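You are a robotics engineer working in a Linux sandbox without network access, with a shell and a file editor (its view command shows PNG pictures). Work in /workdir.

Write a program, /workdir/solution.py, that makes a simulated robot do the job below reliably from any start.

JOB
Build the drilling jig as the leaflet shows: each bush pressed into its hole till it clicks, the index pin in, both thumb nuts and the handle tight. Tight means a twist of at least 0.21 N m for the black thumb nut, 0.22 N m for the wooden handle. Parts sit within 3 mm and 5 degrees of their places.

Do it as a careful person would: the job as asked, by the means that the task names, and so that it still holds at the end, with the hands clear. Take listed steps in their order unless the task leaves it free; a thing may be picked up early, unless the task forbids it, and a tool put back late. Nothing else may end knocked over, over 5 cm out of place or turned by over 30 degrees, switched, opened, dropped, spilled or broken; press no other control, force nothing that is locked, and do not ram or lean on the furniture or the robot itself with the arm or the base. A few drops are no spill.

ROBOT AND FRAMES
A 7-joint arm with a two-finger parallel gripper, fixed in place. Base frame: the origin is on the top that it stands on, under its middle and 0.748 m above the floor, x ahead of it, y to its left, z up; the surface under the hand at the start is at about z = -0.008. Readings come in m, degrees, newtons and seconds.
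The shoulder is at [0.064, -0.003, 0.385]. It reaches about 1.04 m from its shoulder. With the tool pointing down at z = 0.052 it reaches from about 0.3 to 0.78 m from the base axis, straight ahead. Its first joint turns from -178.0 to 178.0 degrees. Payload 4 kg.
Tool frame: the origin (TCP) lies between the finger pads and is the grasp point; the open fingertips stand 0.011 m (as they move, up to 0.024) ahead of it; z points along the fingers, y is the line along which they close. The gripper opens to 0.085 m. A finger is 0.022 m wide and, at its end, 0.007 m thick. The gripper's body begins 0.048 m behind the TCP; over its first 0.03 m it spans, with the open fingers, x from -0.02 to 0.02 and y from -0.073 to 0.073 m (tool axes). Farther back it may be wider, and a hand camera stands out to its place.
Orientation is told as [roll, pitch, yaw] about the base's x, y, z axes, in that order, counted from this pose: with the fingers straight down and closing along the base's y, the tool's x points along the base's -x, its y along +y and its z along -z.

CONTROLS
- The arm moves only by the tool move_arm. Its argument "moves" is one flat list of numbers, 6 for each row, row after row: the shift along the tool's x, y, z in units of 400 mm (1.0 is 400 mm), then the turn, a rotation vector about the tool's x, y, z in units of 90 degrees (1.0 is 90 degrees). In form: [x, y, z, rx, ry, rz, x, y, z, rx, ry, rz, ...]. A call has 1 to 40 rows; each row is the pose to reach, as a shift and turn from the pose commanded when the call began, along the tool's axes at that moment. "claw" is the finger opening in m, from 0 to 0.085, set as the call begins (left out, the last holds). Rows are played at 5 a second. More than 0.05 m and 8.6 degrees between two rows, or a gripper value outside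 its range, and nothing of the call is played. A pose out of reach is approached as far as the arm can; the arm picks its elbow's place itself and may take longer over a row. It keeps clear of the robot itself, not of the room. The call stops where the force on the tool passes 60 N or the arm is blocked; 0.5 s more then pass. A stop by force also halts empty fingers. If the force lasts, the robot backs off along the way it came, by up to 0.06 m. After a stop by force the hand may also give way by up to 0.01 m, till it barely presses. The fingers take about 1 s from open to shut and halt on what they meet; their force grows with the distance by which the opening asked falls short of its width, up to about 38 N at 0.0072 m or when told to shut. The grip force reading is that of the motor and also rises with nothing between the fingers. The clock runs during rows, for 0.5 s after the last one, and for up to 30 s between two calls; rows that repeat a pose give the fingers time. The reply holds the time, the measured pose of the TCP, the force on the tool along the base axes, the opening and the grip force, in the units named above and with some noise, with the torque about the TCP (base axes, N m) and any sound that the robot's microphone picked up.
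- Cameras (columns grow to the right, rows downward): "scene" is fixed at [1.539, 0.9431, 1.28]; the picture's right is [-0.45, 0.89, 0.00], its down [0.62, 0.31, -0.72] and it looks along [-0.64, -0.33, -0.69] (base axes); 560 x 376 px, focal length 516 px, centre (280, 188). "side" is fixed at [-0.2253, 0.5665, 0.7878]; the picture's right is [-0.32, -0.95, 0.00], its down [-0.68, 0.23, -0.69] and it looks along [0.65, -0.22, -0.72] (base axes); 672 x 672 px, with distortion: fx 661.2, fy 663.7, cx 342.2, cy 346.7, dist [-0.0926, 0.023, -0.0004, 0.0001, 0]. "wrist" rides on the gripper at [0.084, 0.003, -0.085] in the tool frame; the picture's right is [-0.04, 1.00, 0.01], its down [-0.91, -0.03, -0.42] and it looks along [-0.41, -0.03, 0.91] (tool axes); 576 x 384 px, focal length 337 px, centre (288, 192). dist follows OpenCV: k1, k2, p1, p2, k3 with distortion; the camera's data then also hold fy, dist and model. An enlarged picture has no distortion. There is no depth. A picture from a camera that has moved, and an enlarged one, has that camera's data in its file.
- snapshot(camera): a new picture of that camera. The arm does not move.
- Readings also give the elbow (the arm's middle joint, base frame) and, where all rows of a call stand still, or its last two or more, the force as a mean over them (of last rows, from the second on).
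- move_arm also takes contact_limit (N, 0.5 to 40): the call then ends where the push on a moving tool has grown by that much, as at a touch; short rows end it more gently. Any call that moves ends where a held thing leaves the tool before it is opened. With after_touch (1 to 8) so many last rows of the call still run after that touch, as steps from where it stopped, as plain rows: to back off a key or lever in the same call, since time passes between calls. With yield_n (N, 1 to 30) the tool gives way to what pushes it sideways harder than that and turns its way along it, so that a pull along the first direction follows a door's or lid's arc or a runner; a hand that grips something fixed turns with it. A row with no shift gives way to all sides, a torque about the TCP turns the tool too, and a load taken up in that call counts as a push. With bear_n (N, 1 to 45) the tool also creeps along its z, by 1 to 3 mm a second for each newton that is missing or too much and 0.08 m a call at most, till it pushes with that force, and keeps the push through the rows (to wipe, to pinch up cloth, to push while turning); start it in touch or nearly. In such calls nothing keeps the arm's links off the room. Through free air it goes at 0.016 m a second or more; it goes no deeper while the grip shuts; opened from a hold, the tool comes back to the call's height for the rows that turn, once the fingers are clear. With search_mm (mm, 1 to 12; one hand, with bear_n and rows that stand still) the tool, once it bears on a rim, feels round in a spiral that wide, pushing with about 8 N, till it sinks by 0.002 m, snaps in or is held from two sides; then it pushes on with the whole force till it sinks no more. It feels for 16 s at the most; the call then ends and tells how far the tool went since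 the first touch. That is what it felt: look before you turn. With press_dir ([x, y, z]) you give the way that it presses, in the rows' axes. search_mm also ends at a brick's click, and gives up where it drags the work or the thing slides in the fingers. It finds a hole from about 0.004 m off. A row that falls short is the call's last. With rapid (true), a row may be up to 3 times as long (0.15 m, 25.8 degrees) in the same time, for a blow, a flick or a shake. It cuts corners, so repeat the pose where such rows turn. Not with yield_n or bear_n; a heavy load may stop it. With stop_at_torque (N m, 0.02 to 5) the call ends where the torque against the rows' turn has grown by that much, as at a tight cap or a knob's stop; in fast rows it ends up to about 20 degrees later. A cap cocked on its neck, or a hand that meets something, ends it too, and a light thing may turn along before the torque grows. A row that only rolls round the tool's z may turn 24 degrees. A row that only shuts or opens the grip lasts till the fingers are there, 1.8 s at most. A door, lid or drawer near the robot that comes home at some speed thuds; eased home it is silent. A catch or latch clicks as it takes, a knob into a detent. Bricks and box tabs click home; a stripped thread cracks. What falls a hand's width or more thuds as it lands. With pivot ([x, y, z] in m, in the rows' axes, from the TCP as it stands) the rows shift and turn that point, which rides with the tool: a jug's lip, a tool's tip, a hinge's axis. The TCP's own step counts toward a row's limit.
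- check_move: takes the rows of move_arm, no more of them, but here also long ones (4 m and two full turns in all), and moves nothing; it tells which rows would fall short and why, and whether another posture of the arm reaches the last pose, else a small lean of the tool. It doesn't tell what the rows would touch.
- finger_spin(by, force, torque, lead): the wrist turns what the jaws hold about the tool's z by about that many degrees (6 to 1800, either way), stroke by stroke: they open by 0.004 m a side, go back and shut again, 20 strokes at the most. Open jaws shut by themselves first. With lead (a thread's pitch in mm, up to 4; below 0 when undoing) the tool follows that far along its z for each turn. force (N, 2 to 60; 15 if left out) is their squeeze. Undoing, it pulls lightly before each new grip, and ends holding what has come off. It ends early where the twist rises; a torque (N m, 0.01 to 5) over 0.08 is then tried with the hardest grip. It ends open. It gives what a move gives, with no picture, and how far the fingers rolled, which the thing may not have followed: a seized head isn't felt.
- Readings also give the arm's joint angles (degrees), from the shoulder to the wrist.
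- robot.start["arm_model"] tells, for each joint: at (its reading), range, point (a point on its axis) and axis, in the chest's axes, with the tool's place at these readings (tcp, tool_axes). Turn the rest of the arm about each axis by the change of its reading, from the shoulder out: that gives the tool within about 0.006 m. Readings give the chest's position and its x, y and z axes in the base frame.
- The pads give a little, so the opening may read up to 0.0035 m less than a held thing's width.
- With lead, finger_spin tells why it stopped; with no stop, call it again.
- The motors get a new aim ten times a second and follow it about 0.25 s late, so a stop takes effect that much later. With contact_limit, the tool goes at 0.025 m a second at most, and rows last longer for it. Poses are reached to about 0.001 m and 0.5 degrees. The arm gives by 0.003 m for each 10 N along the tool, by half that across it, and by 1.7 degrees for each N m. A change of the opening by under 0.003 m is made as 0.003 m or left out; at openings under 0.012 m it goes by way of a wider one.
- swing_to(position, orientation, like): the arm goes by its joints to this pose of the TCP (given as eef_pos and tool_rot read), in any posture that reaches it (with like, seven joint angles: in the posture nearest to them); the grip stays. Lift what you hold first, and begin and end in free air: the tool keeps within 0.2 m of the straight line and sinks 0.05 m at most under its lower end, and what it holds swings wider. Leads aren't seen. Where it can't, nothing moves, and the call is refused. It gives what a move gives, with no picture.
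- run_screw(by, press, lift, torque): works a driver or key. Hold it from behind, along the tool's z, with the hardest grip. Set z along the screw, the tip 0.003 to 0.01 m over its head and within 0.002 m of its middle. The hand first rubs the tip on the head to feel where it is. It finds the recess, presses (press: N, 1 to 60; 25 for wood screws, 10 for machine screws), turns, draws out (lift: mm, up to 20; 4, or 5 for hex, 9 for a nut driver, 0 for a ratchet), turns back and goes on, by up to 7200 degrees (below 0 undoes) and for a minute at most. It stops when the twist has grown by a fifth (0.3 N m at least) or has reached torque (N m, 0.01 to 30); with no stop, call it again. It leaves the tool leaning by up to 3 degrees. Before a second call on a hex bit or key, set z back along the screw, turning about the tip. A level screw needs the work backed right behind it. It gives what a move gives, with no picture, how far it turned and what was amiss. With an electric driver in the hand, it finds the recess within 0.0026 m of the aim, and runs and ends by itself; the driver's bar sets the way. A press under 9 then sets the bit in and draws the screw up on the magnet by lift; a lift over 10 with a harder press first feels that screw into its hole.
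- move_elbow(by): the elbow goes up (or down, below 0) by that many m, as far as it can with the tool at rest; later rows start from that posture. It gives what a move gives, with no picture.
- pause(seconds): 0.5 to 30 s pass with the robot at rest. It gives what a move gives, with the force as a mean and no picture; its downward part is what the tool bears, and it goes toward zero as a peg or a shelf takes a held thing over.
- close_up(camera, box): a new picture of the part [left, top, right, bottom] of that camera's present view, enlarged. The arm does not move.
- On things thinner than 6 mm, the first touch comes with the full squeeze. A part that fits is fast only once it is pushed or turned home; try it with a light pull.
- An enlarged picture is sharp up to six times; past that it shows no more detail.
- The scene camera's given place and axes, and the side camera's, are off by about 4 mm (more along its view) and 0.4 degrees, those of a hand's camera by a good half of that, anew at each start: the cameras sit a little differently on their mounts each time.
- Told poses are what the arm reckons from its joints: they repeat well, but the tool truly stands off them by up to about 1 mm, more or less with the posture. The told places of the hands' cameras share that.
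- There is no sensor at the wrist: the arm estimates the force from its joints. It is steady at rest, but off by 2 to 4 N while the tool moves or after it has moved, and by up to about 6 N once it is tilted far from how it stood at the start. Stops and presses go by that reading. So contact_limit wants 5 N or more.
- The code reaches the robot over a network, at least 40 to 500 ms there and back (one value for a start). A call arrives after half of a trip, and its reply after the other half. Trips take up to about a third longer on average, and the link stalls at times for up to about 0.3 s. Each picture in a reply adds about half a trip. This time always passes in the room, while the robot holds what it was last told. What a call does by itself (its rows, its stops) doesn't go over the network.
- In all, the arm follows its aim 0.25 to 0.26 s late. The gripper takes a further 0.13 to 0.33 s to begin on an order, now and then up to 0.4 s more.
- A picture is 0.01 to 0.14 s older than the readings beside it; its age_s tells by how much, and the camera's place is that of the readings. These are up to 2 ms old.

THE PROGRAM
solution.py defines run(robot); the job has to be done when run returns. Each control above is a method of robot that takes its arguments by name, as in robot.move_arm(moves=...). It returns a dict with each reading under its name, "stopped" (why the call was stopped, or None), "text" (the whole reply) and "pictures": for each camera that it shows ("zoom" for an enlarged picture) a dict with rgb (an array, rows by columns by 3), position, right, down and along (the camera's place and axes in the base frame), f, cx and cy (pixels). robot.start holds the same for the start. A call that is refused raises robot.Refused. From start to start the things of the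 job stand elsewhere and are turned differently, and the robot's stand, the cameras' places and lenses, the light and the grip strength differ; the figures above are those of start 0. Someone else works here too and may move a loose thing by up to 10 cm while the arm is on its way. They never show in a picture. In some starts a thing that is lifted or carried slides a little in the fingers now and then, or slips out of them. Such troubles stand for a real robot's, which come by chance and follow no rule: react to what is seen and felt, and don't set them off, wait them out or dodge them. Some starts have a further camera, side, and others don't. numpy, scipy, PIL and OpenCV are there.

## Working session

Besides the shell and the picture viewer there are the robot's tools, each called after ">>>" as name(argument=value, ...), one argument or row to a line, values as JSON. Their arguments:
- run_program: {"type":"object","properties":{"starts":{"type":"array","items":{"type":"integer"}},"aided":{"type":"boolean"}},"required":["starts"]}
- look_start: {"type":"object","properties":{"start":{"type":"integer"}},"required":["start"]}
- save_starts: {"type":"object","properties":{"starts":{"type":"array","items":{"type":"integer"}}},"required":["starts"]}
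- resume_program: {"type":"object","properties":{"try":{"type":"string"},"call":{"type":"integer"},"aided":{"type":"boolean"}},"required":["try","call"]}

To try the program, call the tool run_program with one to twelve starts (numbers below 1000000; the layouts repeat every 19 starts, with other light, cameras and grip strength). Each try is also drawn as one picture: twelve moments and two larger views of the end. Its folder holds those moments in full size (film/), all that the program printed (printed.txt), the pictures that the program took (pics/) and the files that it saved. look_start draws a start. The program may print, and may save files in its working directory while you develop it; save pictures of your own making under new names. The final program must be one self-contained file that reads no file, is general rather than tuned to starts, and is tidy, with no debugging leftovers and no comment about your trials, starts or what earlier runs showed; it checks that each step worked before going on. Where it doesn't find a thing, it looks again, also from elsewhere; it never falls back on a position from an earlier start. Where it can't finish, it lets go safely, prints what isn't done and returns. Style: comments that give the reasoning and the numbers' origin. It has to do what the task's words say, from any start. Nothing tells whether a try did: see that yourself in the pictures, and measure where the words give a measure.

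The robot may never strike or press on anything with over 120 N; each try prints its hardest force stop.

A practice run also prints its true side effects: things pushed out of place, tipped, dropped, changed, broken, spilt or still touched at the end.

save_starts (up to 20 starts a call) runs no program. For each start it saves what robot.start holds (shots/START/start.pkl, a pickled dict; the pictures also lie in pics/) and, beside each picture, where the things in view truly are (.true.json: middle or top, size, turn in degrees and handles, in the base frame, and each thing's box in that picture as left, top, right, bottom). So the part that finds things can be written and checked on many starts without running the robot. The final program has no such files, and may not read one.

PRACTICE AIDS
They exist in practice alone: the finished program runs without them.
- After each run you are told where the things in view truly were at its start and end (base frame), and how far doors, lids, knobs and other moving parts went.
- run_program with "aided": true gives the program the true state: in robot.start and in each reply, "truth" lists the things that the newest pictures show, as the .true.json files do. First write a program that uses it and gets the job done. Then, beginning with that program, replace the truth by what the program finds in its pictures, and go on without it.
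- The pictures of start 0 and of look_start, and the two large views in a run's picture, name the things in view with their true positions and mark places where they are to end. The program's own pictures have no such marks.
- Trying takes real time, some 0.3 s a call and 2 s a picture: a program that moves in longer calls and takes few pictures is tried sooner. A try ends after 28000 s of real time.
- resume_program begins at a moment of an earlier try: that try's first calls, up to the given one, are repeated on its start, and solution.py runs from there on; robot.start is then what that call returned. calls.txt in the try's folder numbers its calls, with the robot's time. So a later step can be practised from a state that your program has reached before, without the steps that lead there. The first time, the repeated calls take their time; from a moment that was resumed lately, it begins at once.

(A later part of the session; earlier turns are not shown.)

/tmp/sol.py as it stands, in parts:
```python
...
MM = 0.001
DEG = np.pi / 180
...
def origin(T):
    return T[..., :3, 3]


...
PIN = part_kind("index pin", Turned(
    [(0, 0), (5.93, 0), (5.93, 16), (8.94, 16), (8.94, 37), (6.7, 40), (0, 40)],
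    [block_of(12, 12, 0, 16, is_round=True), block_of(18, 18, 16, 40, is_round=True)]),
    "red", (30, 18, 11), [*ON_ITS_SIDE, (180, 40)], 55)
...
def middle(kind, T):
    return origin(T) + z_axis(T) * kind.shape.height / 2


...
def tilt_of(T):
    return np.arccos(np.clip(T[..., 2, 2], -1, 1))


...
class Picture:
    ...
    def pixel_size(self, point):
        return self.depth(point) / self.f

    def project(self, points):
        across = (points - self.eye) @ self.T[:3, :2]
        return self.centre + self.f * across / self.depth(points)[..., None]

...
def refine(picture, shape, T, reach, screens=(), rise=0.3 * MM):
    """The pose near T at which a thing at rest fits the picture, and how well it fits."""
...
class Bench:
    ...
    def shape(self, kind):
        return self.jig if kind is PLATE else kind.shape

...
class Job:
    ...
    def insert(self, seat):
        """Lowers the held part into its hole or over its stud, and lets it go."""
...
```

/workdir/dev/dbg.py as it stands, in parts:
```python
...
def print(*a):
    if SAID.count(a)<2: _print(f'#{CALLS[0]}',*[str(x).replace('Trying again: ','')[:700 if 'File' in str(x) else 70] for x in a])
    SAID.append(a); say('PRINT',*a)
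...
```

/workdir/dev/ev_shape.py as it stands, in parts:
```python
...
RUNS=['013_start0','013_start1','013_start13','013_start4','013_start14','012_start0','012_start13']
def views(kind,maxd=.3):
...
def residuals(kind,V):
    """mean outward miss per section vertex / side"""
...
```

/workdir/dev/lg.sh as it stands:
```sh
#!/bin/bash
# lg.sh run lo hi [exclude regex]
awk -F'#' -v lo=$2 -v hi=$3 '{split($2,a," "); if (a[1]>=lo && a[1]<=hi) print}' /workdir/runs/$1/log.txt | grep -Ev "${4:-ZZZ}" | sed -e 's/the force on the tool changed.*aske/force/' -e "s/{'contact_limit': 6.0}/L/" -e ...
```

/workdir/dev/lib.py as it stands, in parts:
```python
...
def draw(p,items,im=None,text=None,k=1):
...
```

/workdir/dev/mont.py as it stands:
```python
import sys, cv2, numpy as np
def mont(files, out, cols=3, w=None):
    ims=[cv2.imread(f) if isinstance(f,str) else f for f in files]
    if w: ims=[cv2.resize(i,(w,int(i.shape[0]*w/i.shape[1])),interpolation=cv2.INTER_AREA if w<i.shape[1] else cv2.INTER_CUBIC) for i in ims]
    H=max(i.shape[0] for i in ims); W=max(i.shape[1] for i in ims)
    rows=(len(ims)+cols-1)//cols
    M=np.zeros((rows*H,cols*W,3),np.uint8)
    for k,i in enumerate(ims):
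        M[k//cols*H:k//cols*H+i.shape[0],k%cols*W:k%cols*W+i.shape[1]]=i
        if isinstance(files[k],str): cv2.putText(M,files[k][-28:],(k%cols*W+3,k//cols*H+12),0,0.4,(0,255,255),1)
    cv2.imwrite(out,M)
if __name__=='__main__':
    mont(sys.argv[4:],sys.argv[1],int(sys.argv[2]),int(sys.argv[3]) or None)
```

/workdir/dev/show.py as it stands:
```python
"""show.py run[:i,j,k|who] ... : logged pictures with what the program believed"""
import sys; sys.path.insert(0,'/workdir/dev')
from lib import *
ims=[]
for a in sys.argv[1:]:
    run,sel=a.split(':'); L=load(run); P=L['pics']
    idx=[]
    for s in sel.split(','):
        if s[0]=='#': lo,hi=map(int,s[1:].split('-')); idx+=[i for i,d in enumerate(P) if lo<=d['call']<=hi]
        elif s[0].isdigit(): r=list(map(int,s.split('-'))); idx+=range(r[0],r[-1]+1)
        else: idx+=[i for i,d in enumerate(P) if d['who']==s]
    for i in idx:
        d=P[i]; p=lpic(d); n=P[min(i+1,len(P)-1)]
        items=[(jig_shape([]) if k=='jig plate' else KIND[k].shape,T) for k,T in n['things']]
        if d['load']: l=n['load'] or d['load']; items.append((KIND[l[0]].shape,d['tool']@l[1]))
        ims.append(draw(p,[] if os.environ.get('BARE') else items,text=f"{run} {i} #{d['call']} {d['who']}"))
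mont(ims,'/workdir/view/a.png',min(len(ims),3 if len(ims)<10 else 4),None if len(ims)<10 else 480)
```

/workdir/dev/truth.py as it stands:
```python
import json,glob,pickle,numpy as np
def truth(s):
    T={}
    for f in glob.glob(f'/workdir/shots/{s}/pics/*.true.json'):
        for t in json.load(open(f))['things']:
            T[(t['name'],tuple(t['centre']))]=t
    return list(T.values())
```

View /workdir/view/a.png

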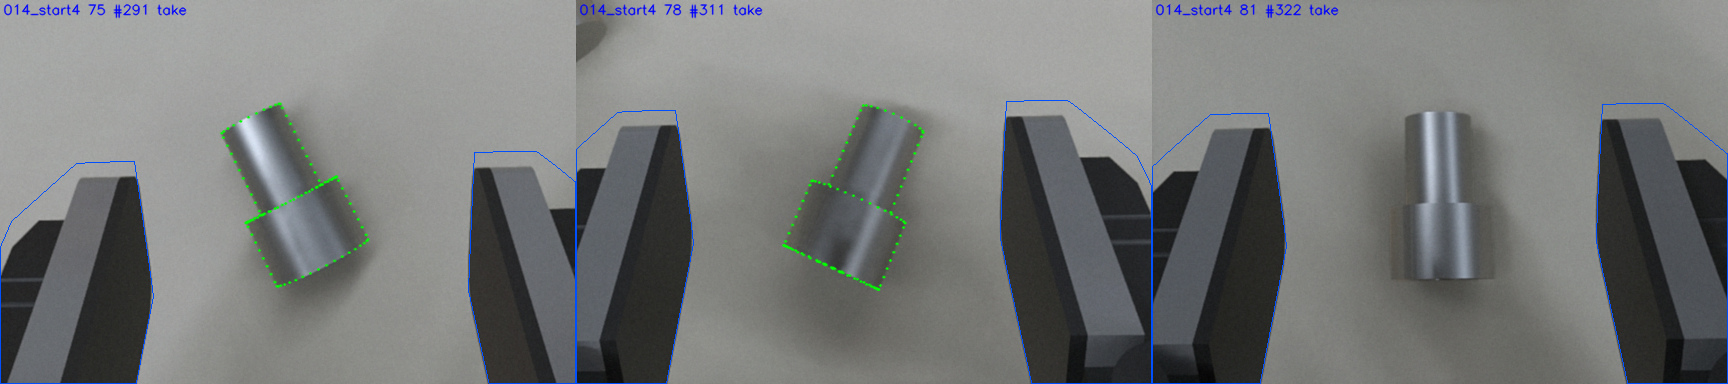

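```bash
cd /workdir && X="identify|find_flat|view|inspect|assemble|= <|ROUTE"; dev/lg.sh 014_start1 715 830 "$X" | sed 's/ Tz.*//; s/ ndar//' | cut -c1-120 | awk '!/move_arm L/ || !seen[substr($0,index($0,"["),12)]++' | head -60; python3 dev/show.py 014_start1:#730-748
```

```text
 1439.4 #715 . move_arm L [446.8 111.8 86.3] F [-2.4, -2.6, 2.1]
 1439.4 #715 = -8.702e-05 [0.4s]
 1439.4 #715 bring_within_reach()
 1439.4 #715 take(<thumb nut [663.2 368.7 -5.7] t0.0 y0.0>, the thumb nut on the right stud)
 1448.1 #721 plan(<thumb nut [661.6 369.8 -5.8] t0.0 y-0.3>, the thumb nut on the right stud) = grasp 0.9 lean 0 o54 w30
 1454.6 #724 track pic157 Turn d [-0.27 0.17 -0.04] 10.02 share 0.98
 1462.7 #729 . move_arm L [661.1 370.3 22. ] F [-2.8, 1.4, 0.3]
 1466.0 #731 = True [2.1s]
 1466.0 #731 insert(the thumb nut on the right stud)
 1466.0 #732 track_in_hand pic158 d [-0.55 0.01 -0.02] [-0. -0.01 -0. ] share 0.93
 1471.1 #735 track_in_hand pic159 d [-0.04 -0.01 0.05] [ 0. -0.02 0. ] share 0.92
 1471.1 #736 track pic160 Asse d [-0.18 0.58 -0.44] 0.02 share 0.94
 1479.2 #741 . move_arm L [577.3 221.1 83.1] F [-1.2, 1.2, 0.7]
 1480.7 #743 track_in_hand pic161 d [-0. -0.01 0. ] [ 0. -0.02 0. ] share 0.92
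 1480.7 #744 track pic162 Asse d [ 0.21 -0.17 0.12] 0.01 share 0.95
 1488.9 #749 . move_arm L [576.7 221.9 83. ] F [-3.7, -0.1, -0.8]
 1490.4 #751 track_in_hand pic163 d [ 0.01 -0. -0.02] [ 0. -0.02 0. ] share 0.93
 1490.4 #752 track pic164 Asse d [-0.11 0.09 0.32] -0.0 share 0.92
 1498.7 #757 . move_arm L [577.8 219.7 83.8] F [-2.5, 0.6, -0.6]
 1500.1 #759 track_in_hand pic165 d [ 0.03 -0. -0.08] [ 0. -0.03 0. ] share 0.92
 1500.1 #760 track pic166 Asse d [-0.16 0.13 -0.24] -0.01 share 0.94
 1508.3 #765 . move_arm L [575.3 220.3 83.8] F [-2.3, -1.5, -0.4]
 1509.8 #767 track_in_hand pic167 d [ 0.02 -0.01 -0.03] [ 0. -0.02 0. ] share 0.94
 1509.8 #768 track pic168 Asse d [ 0.18 -0.27 -0.16] -0.01 share 0.94
 1517.9 #773 . move_arm L [577.8 221.1 83.4] F [-2.9, 0.5, 0.0]
 1519.3 #775 track_in_hand pic169 d [-0.04 -0. 0.03] [ 0. -0.01 0. ] share 0.92
 1519.3 #776 track pic170 Asse d [-0. 0.16 0.23] 0.01 share 0.94
 1527.5 #781 . move_arm L [576.5 223.1 83.8] F [-2.8, 1.0, 1.3]
 1528.7 #783 track_in_hand pic171 d [-0. 0.02 -0. ] [ 0. -0.01 0. ] share 0.94
 1528.7 #784 track pic172 Asse d [ 0.08 -0.32 -0.25] 0.01 share 0.93
 1536.7 #789 . move_arm L [577.6 217.9 83.8] F [-4.1, 1.1, 0.4]
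 1538.0 #791 track_in_hand pic173 d [-0.02 -0.01 0. ] [ 0. -0.02 0. ] share 0.93
 1538.0 #791 PRINT Trying again: the thumb nut on the right stud does not go in.
 1538.0 #791 put_down(the thumb nut on the right stud)
 1538.0 #791 plan(<thumb nut [498.6 -87.7 -5.7] t0.0 y60.0>, the thumb nut on the right stud) = grasp 1.0 lean 0 o54 w30
 1546.3 #794 . move_arm L [498.7 -87.5 29.8] F [-1.1, -1.1, -0.5]
 1548.4 #795 . move_arm L [497.7 -88. 21.4] F [-3.3, -0.2, -1.9]
 1550.2 #796 bring_within_reach()
 1550.2 #796 take(<thumb nut [498.6 -87.7 -5.7] t0.0 y60.0>, the thumb nut on the right stud)
 1556.0 #801 track pic175 Asse d [ 0.66 -0.13 0.14] -0.09 share 0.94
 1556.0 #801 plan(<thumb nut [497.8 -88.4 -5.7] t0.0 y-0.0>, the thumb nut on the right stud) = grasp 1.1 lean 5 o54 w30
 1563.0 #804 track pic176 Turn d [-0.11 0.01 -0.04] 3.35 share 0.98
 1571.1 #809 . move_arm L [497.6 -89.4 23.1] F [-2.7, 0.4, -0.3]
 1574.6 #811 = True [2.6s]
 1574.6 #811 insert(the thumb nut on the right stud)
 1574.6 #812 track_in_hand pic177 d [-0.58 -0.01 -0.05] [-0.01 -0.02 0. ] share 0.94
 1580.1 #815 track_in_hand pic178 d [-0.04 -0.01 0.09] [-0.01 -0.05 0. ] share 0.94
 1580.1 #816 track pic179 Asse d [-0.74 0.63 0.2 ] 0.03 share 0.95
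 1589.1 #821 . move_arm L [577.7 218.6 85.6] F [-3.4, 1.1, -0.7]
 1590.3 #823 track_in_hand pic180 d [ 0. 0. -0.02] [-0.01 -0.05 0. ] share 0.96
 1590.3 #824 track pic181 Asse d [-0.24 -0.34 -0.07] 0.0 share 0.95
 1598.8 #829 . move_arm L [577. 219.7 80.8] F [-3.2, 1.4, -1.1]
 1598.8 #829 LETGO thumb nut along,across,up [0.98 0.16 7.5 ] cam slant 29 F [2.62 2.31]
 1600.3 #830 feel(the thumb nut on the right stud)
```

View /workdir/view/a.png

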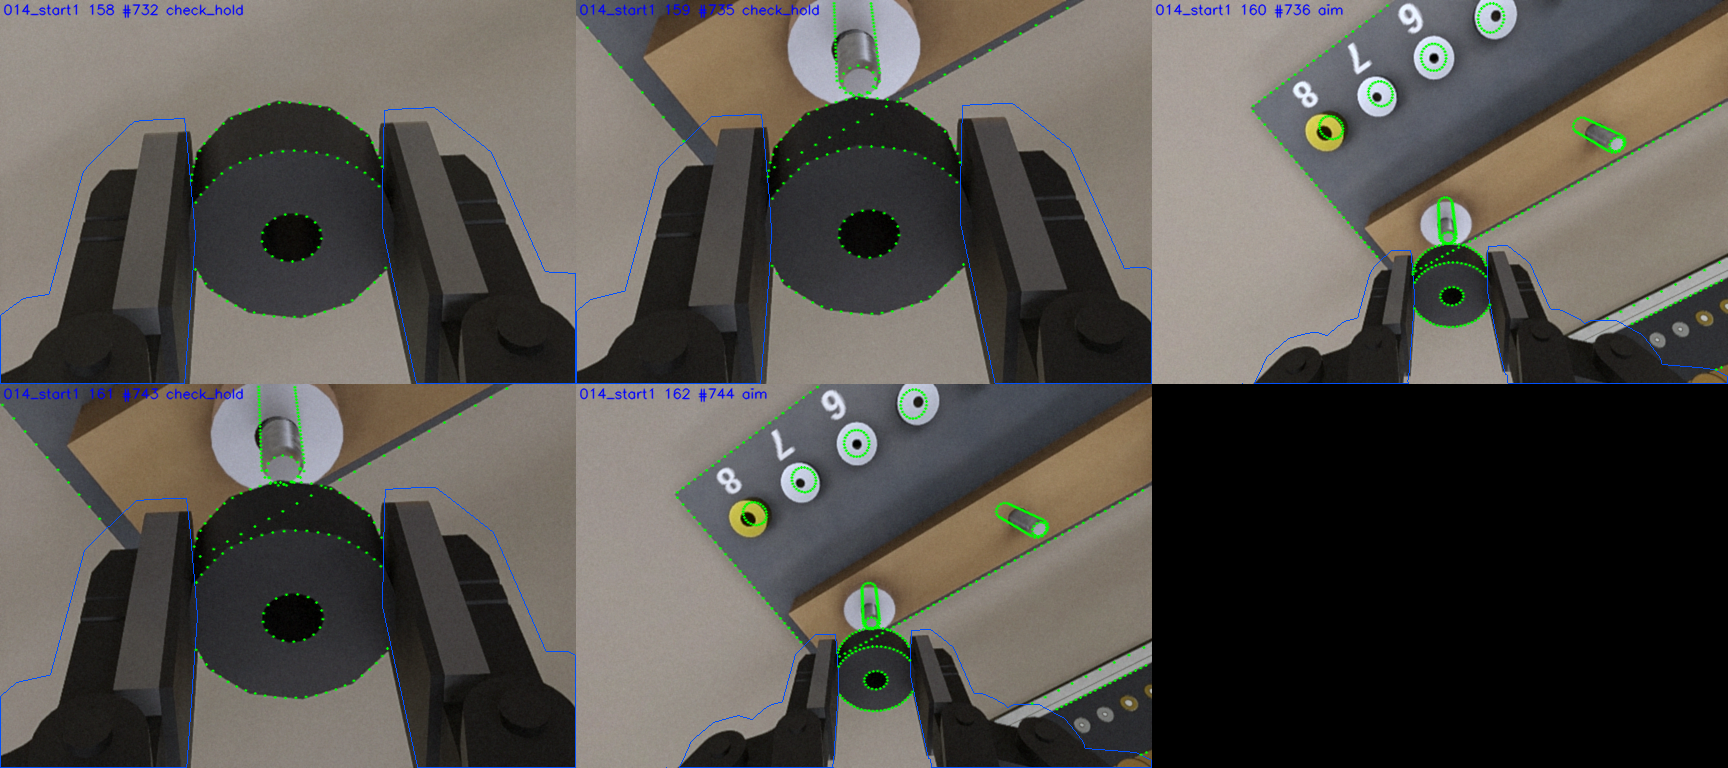

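```bash
cd /workdir && X="identify|find_flat|view|inspect|assemble|= <|ROUTE|Asse|bring"; dev/lg.sh 014_start2 555 775 "$X" | sed 's/ Tz.*//; s/ ndar//; s/ \. move_arm//; s/track_in_hand/H/; s/^ *[0-9.]* //' | cut -c1-140 | head -75; echo; dev/lg.sh 014_start6 450 565 "$X" | sed 's/ Tz.*//; s/ ndar//; s/ \. move_arm//; s/track_in_hand/H/; s/^ *[0-9.]* //' | cut -c1-140 | head -40; python3 dev/show.py 014_start2:#578-590 014_start6:#458-472
```

```text
#556 L [ 201.9 -633.8 56.8] F [-1.1, 2.2, 0.0]
#556 = -5.13e-05 [0.0s]
#556 take(<index pin [-198.6 -348.6 -3.2] t0.0 y-4.0>, the index pin in hole 1)
#561 track pic122 Flat d [ 1.86 -1.38 0.46] -0.05 share 0.99
#561 PRINT Trying again: the index pin is not where it was.
#561 take(<index pin [-100.8 -578.5 2.6] t79.4 y40.4>, the index pin in hole 1)
#564 track pic124 Flat d [-0.68 0.89 0.6 ] -0.04 share 1.00
#564 plan(<index pin [ -99.5 -579.7 5.6] t90.0 y46.5>, the index pin in hole 1) = grasp 10.8 lean 45 o42 w18 hold [15.6 -0. 40.1] t135.0 y18
#570 track pic125 Turn d [-0.2 0.11 0.03] 0.07 share 0.85
#575 L [ -73.3 -550.3 22.2] F [-1.4, -0.4, 1.2]
#577 = True [1.9s]
#577 insert(the index pin in hole 1)
#578 H pic126 d [ 0.08 -0.25 -0.13] [ 0.02 0.02 -0.02] share 0.72
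#579 REFUSED swing_to it found no way there; nothing moved from [-73. 40. 20. 117. -72. -20. 28.] to [-94. 44. 10. 101. -57. 27. -8.]
#580 REFUSED swing_to it found no way there; nothing moved from [-72. 34. 22. 116. -89. -19. 47.] to [-93. 47. 11. 101. -67. 23. 6.]
#586 H pic127 d [-1.84 0.02 6.95] [-0.01 0.05 0.01] share 0.79
#588 H pic128 d [-1.9 -0.25 3.13] [-0.01 0.06 0.01] share 0.80
#590 H pic129 d [-0.02 -0.03 -0.01] [-0.01 0.05 0.01] share 0.81
#596 L [ 41.7 -494.1 64. ] F [0.3, 1.4, 3.5]
#598 H pic131 d [-0.26 0.04 0.44] [-0. 0.06 0. ] share 0.73
#604 L [ 41.6 -494.1 63.8] F [-0.6, 1.2, 3.5]
#606 H pic133 d [ 0.01 -0.03 -0.02] [-0. 0.06 0. ] share 0.82
#610 L [ 40.6 -493.6 63.8] F [-0.4, 0.0, 4.0]
#612 H pic135 d [ 0.08 0.01 -0.1 ] [-0.01 0.06 0.01] share 0.83
#618 L [ 41.5 -493.1 63.9] F [-0.8, 0.9, 2.6]
#620 H pic137 d [-0.07 0.02 0.08] [-0.01 0.05 0.01] share 0.79
#626 L [ 41.5 -495.7 64. ] F [-0.7, 0.5, 2.8]
#628 H pic139 d [ 0.03 0. -0.09] [-0. 0.07 0. ] share 0.77
#634 L [ 43.4 -494. 63.9] F [-1.1, 2.5, 3.4]
#636 H pic141 d [ 0.07 -0.01 -0.11] [-0. 0.07 0. ] share 0.85
#642 L [ 39.2 -493.7 63.8] F [-0.5, 1.8, 3.0]
#644 H pic143 d [-0.03 0.01 0.02] [-0. 0.06 0. ] share 0.78
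#644 PRINT Trying again: the index pin in hole 1 does not go in.
#644 put_down(the index pin in hole 1)
#644 plan(<index pin [ -74. -572.6 5.8] t90.0 y60.0>, the index pin in hole 1) = grasp 10.7 lean 45 o42 w18 hold [15.6 -0. 40.1] t135.0 y180
#649 L [ -52.8 -534.5 40.9] F [-0.7, 1.4, 0.9]
#650 L [ -52.4 -536.4 34.4] F [-0.9, 1.4, 0.1]
#651 take(<index pin [ -74. -572.6 5.8] t90.0 y60.0>, the index pin in hole 1)
#659 track pic145 Flat d [-0.68 0.39 -0.32] 0.19 share 0.99
#659 plan(<index pin [ -71.7 -569.2 5.7] t90.0 y59.4>, the index pin in hole 1) = grasp 10.7 lean 45 o42 w18 hold [15.6 -0. 40.1] t135.0 y18
#665 track pic146 Turn d [ 0.26 -0.03 0.02] -0.01 share 0.81
#670 L [ -51.8 -534.7 22. ] F [-1.2, 1.7, 0.5]
#672 = True [2.3s]
#672 insert(the index pin in hole 1)
#673 H pic147 d [ 0.22 -0.39 0.18] [ 0.03 0.05 -0.03] share 0.68
#678 H pic148 d [-4.86 -0.3 7.81] [ 0.01 0.05 -0.01] share 0.77
#680 H pic149 d [-0.35 -0.04 0.81] [ 0.01 0.06 -0.01] share 0.80
#686 L [ 41.3 -494.1 63. ] F [-0.9, 1.6, 3.1]
#688 H pic151 d [-0.22 0.03 0.13] [ 0. 0.08 -0. ] share 0.81
#694 L [ 42.3 -495. 63. ] F [-1.3, 1.4, 3.4]
#696 H pic153 d [ 0.48 0.04 -1.01] [-0.02 -0.02 0.02] share 0.81
#699 L [ 40.8 -494.4 63.1] F [-1.4, 0.8, 3.3]
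#701 H pic155 d [ 0.17 0.01 -0.28] [-0.02 -0. 0.02] share 0.78
#707 L [ 43.2 -493.7 63. ] F [-0.7, 0.1, 2.5]
#709 H pic157 d [-0.23 -0. 0.49] [-0.02 0.05 0.02] share 0.78
#713 L [ 41.6 -495.9 63.1] F [-1.6, 0.9, 3.1]
#715 H pic159 d [-0.07 -0.01 0.1 ] [-0.01 0.04 0.01] share 0.74
#721 L [ 44.4 -494.1 63.1] F [-0.8, 0.5, 2.1]
#723 H pic161 d [-0.43 0.05 0.75] [-0.01 0.06 0.01] share 0.78
#729 L [ 39.7 -494.9 63.1] F [-1.9, 0.7, 4.8]
#731 H pic163 d [ 0.17 -0.02 -0.4 ] [-0.01 0.04 0.01] share 0.77
#731 PRINT Trying again: the index pin in hole 1 does not go in.
#731 put_down(the index pin in hole 1)
#731 plan(<index pin [ -31.8 -589.6 5.8] t90.0 y90.0>, the index pin in hole 1) = grasp 10.7 lean 45 o42 w18 hold [15.6 0. 40.1] t135.0 y180
#736 L [ -32. -547.7 42. ] F [-0.8, 1.1, 1.1]
#737 L [ -32.4 -547.5 32.7] F [-0.3, 0.5, 1.9]
#738 take(<index pin [ -31.8 -589.6 5.8] t90.0 y90.0>, the index pin in hole 1)
#746 track pic165 Flat d [-0.09 -0.43 0.42] -0.07 share 0.99
#746 plan(<index pin [ -32.7 -583.1 5.7] t90.0 y89.5>, the index pin in hole 1) = grasp 10.7 lean 45 o42 w18 hold [15.6 -0. 40.1] t135.0 y18
#752 track pic166 Turn d [-0.04 -0.13 -0.04] -0.25 share 0.77
#757 L [ -32.6 -544.2 22.9] F [-0.2, 1.5, 3.1]
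#759 = True [1.7s]
#759 insert(the index pin in hole 1)
#760 H pic167 d [-0.09 0.01 -0.12] [ 0. 0.03 -0. ] share 0.73
#765 H pic168 d [ 0.14 -0. -0.21] [ 0. 0.02 -0. ] share 0.70

#454 H pic120 d [ 6.56 -0.02 9.51] [-0. 22.43 -0. ] share 0.94
#458 H pic121 d [ 0.01 -0.02 0.05] [ 0. -0.01 0. ] share 0.90
#464 L [562.5 106. 52.9] F [4.3, 0.4, 2.3]
#465 L [562.3 106.2 52.9] F [3.9, 1.2, 2.0]
#466 L [562.7 106.1 52.9] F [4.4, 1.5, 2.0]
#468 H pic123 d [ 0.01 -0.01 0.02] [0. 0.01 0. ] share 0.91
#474 L [562.5 105.7 52.9] F [2.4, 1.4, 2.7]
#475 L [562.5 105.7 53. ] F [3.1, 1.4, 2.5]
#477 H pic125 d [-0.33 -0.03 0.54] [0. 0.01 0. ] share 0.86
#483 L [564.2 106.6 52.1] F [1.5, 3.5, 2.0]
#484 L [564.2 106.6 52.3] F [1.1, 3.5, 3.5]
#486 H pic127 d [-1.26 -0.04 1.71] [0.01 0.01 0. ] share 0.90
#492 L [564.2 105. 52.6] F [3.4, 2.6, 0.7]
#493 L [563.8 104.8 52.7] F [3.3, 3.1, 1.9]
#495 H pic129 d [-1.34 -0.03 1.86] [ 0. -0.01 0. ] share 0.90
#501 L [562.2 106.3 52.8] F [3.7, 2.5, 1.1]
#502 L [562.5 106.5 52.7] F [3.8, 2.2, 1.7]
#504 H pic131 d [-0.33 -0.05 0.59] [-0. 0. -0.] share 0.81
#510 L [561.5 105.2 53. ] F [3.7, 1.8, 1.2]
#511 L [561.3 105.1 53. ] F [3.6, 1.9, 1.8]
#513 H pic133 d [-0.36 -0.03 0.54] [ 0. -0. 0.] share 0.81
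#519 L [566.2 106.4 51.8] F [3.0, 0.5, 3.2]
#520 L [565.8 106.3 51.8] F [2.6, 1.5, 2.2]
#521 L [566.3 106.7 51.8] F [3.2, 1.4, 1.4]
#523 H pic135 d [-1.26 -0.03 1.69] [0.01 0.01 0. ] share 0.89
#523 PRINT Trying again: the silver bush in hole 7 does not go in.
#523 put_down(the silver bush in hole 7)
#523 plan(<silver bush [ 586.2 -202.4 0.9] t90.0 y180.0>, the silver bush in hole 7) = grasp 10.9 lean 50 o42 w18 hold [ 8.7 0. 36. ] t140.0
#529 L [ 552.9 -201.4 29.1] F [3.9, 0.6, 2.8]
#530 L [ 552.6 -203.3 20.8] F [3.5, 0.8, 2.6]
#531 take(<silver bush [ 586.2 -202.4 0.9] t90.0 y180.0>, the silver bush in hole 7)
#539 plan(<silver bush [ 589. -204.1 -2.2] t79.4 y-178.7>, the silver bush in hole 7) = grasp 9.3 lean 40 o42 w18 hold [-9.5 0. 37.1] t140.6
#545 track pic138 Turn d [1.01 0.32 0.18] 0.29 share 0.95
#550 L [ 558. -204.9 20. ] F [2.7, 0.6, 1.3]
#552 = True [2.1s]
#552 insert(the silver bush in hole 7)
#553 H pic139 d [ 0.22 -0.02 -0.46] [-0. 0.03 -0. ] share 0.93
#558 H pic140 d [ 0.4 0.02 -0.48] [-0. 0.03 -0. ] share 0.98
#564 L [586.7 127.1 42.7] F [0.6, -1.9, -0.9]
#564 LETGO silver bush along,across,up [ 0.25 -0.33 8.07] cam slant 15 F [-1.27 -1.53]
```

View /workdir/view/a.png

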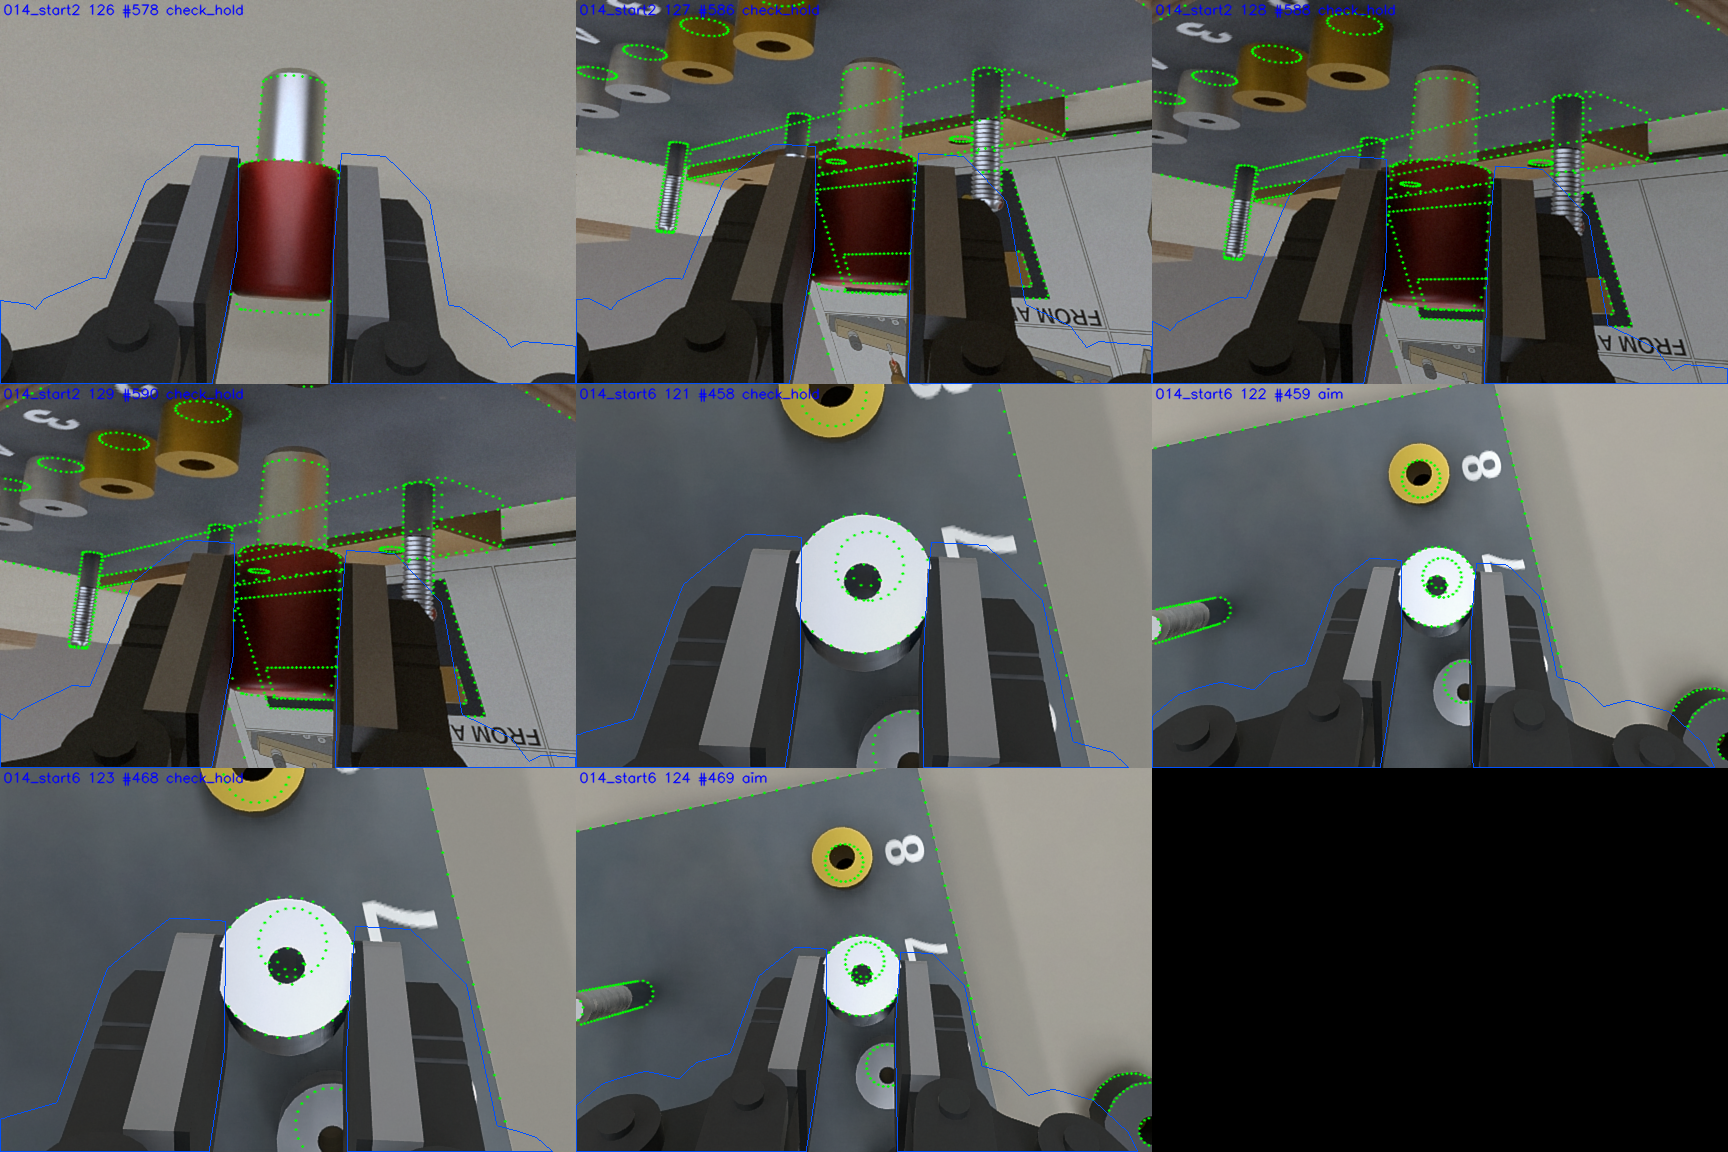

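```bash
cd /workdir && python3 - <<'E'
import sys; sys.path.insert(0,'dev')
from lib import *
import ev_shape
ev_shape.RUNS[:]=[r[5:] for r in glob.glob('runs/014*')]
PIN.shape.section=np.array([(0,0),(5,0),(5.93,1),(5.93,16),(8.94,16),(8.94,37),(8,38),(0,38)])*MM
V=ev_shape.views(PIN); print(len(V),[round(tilt_of(T)/DEG) for p,T in V])
ev_shape.residuals(PIN,[v for v in V if tilt_of(v[1])>1]); print(); ev_shape.residuals(PIN,[v for v in V if tilt_of(v[1])<1])
ims=[]
for p,T in [v for v in V if tilt_of(v[1])>1][:4]:
    T,s=refine(p,PIN.shape,T,1.2*MM); k=p.pixel_size(origin(T))/0.000085
    im=draw(p,[(PIN.shape,T)],k=k); u=(p.project(middle(PIN,T))*k).astype(int)
    ims.append(np.pad(im,((400,400),(400,400),(0,0)))[u[1]+130:u[1]+670,u[0]+170:u[0]+630])
mont(ims,'view/a.png',4)
E
grep -h -A0 "= .*\[" /dev/null; grep -h -A3 "feel(the index" runs/014*/log.txt | grep "= " | awk '{print $4*1000}' | tr '\n' ' '; echo; for r in runs/014*; do grep track_in_hand $r/log.txt | sed 's/[][]/ /g' | awk -v r=${r#runs/014_} '{d=sqrt($7*$7+$9*$9); if(d>1.6||$11>1.5||$11<-1.5||$14<.75) print r,$2,$4,$7,$8,$9,"sw",$11,$14}'; done | grep -v "start2 #[67]\|start6 #[45][0-49]"
```

```text
23 [0, 0, 0, 0, 0, 0, 0, 0, 0, 0, 79, 90, 90, 90, 90, 90, 90, 0, 0, 0, 0, 0, 0]
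   s 0.0 2.0 14 dr,dz [ 0.49 -0.45]
   s 0.0 3.0 129 dr,dz [-0.09 -0.  ]
   s 0.0 5.0 182 dr,dz [-0.07  0.  ]
   s 0.0 6.0 14 dr,dz [-0.06 -0.04]
   v 5.0 0.0 60 dr,dz [ 0.61 -0.24]
   v 5.9 1.0 10 dr,dz [ 0.03 -0.06]
   v 5.9 16.0 40 dr,dz [-0.05  0.11]
   v 8.0 38.0 100 dr,dz [-0.36 -0.03]
   v 8.9 16.0 153 dr,dz [-0.18  0.24]
   v 8.9 37.0 19 dr,dz [-0.25 -0.12]

   s 0.0 3.0 84 dr,dz [ 0.04 -0.  ]
   s 0.0 5.0 416 dr,dz [ 0.06 -0.  ]
   v 5.9 1.0 170 dr,dz [-0.08 -1.51]
   v 8.9 16.0 275 dr,dz [0.05 0.15]
   v 8.9 37.0 317 dr,dz [-0.04  0.18]
-2.038 -2.213 -2.145 -2.294 -2.132 -2.068 -2.013 -2.074 -1.7 
start11 #137 pic40 2.49 -0.03 -4.44 sw 0.02 0.45
start12 #130 pic42 1.07 -0.02 1.95 sw -0.2 0.93
start12 #521 pic162 -0.26 -0.06 0.75 sw 2.38 0.98
start2 #512 pic113 -10.71 0.05 8.23 sw -22.93 0.93
start2 #578 pic126 0.08 -0.25 -0.13 sw 0.02 0.72
start2 #586 pic127 -1.84 0.02 6.95 sw 0.05 0.79
start2 #588 pic128 -1.9 -0.25 3.13 sw 0.06 0.80
start2 #598 pic131 -0.26 0.04 0.44 sw 0.06 0.73
start4 #507 pic110 0.75 0.03 -0.67 sw -0.01 0.42
start4 #541 pic115 -0.1 -0.03 0.47 sw 1.62 0.97
start5 #474 pic106 -0.07 -0.27 0.12 sw 0.06 0.74
start5 #753 pic158 1.4 -0.17 1.89 sw -0.04 0.91
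start6 #294 pic86 0.14 -0.02 -0.12 sw 2.02 0.99
start6 #454 pic120 6.56 -0.02 9.51 sw 22.43 0.94
start6 #486 pic127 -1.26 -0.04 1.71 sw 0.01 0.90
start6 #634 pic156 -0.17 0.01 3.69 sw -0. 0.93
start7 #327 pic78 0.97 0.45 0.23 sw 0.09 0.73
```

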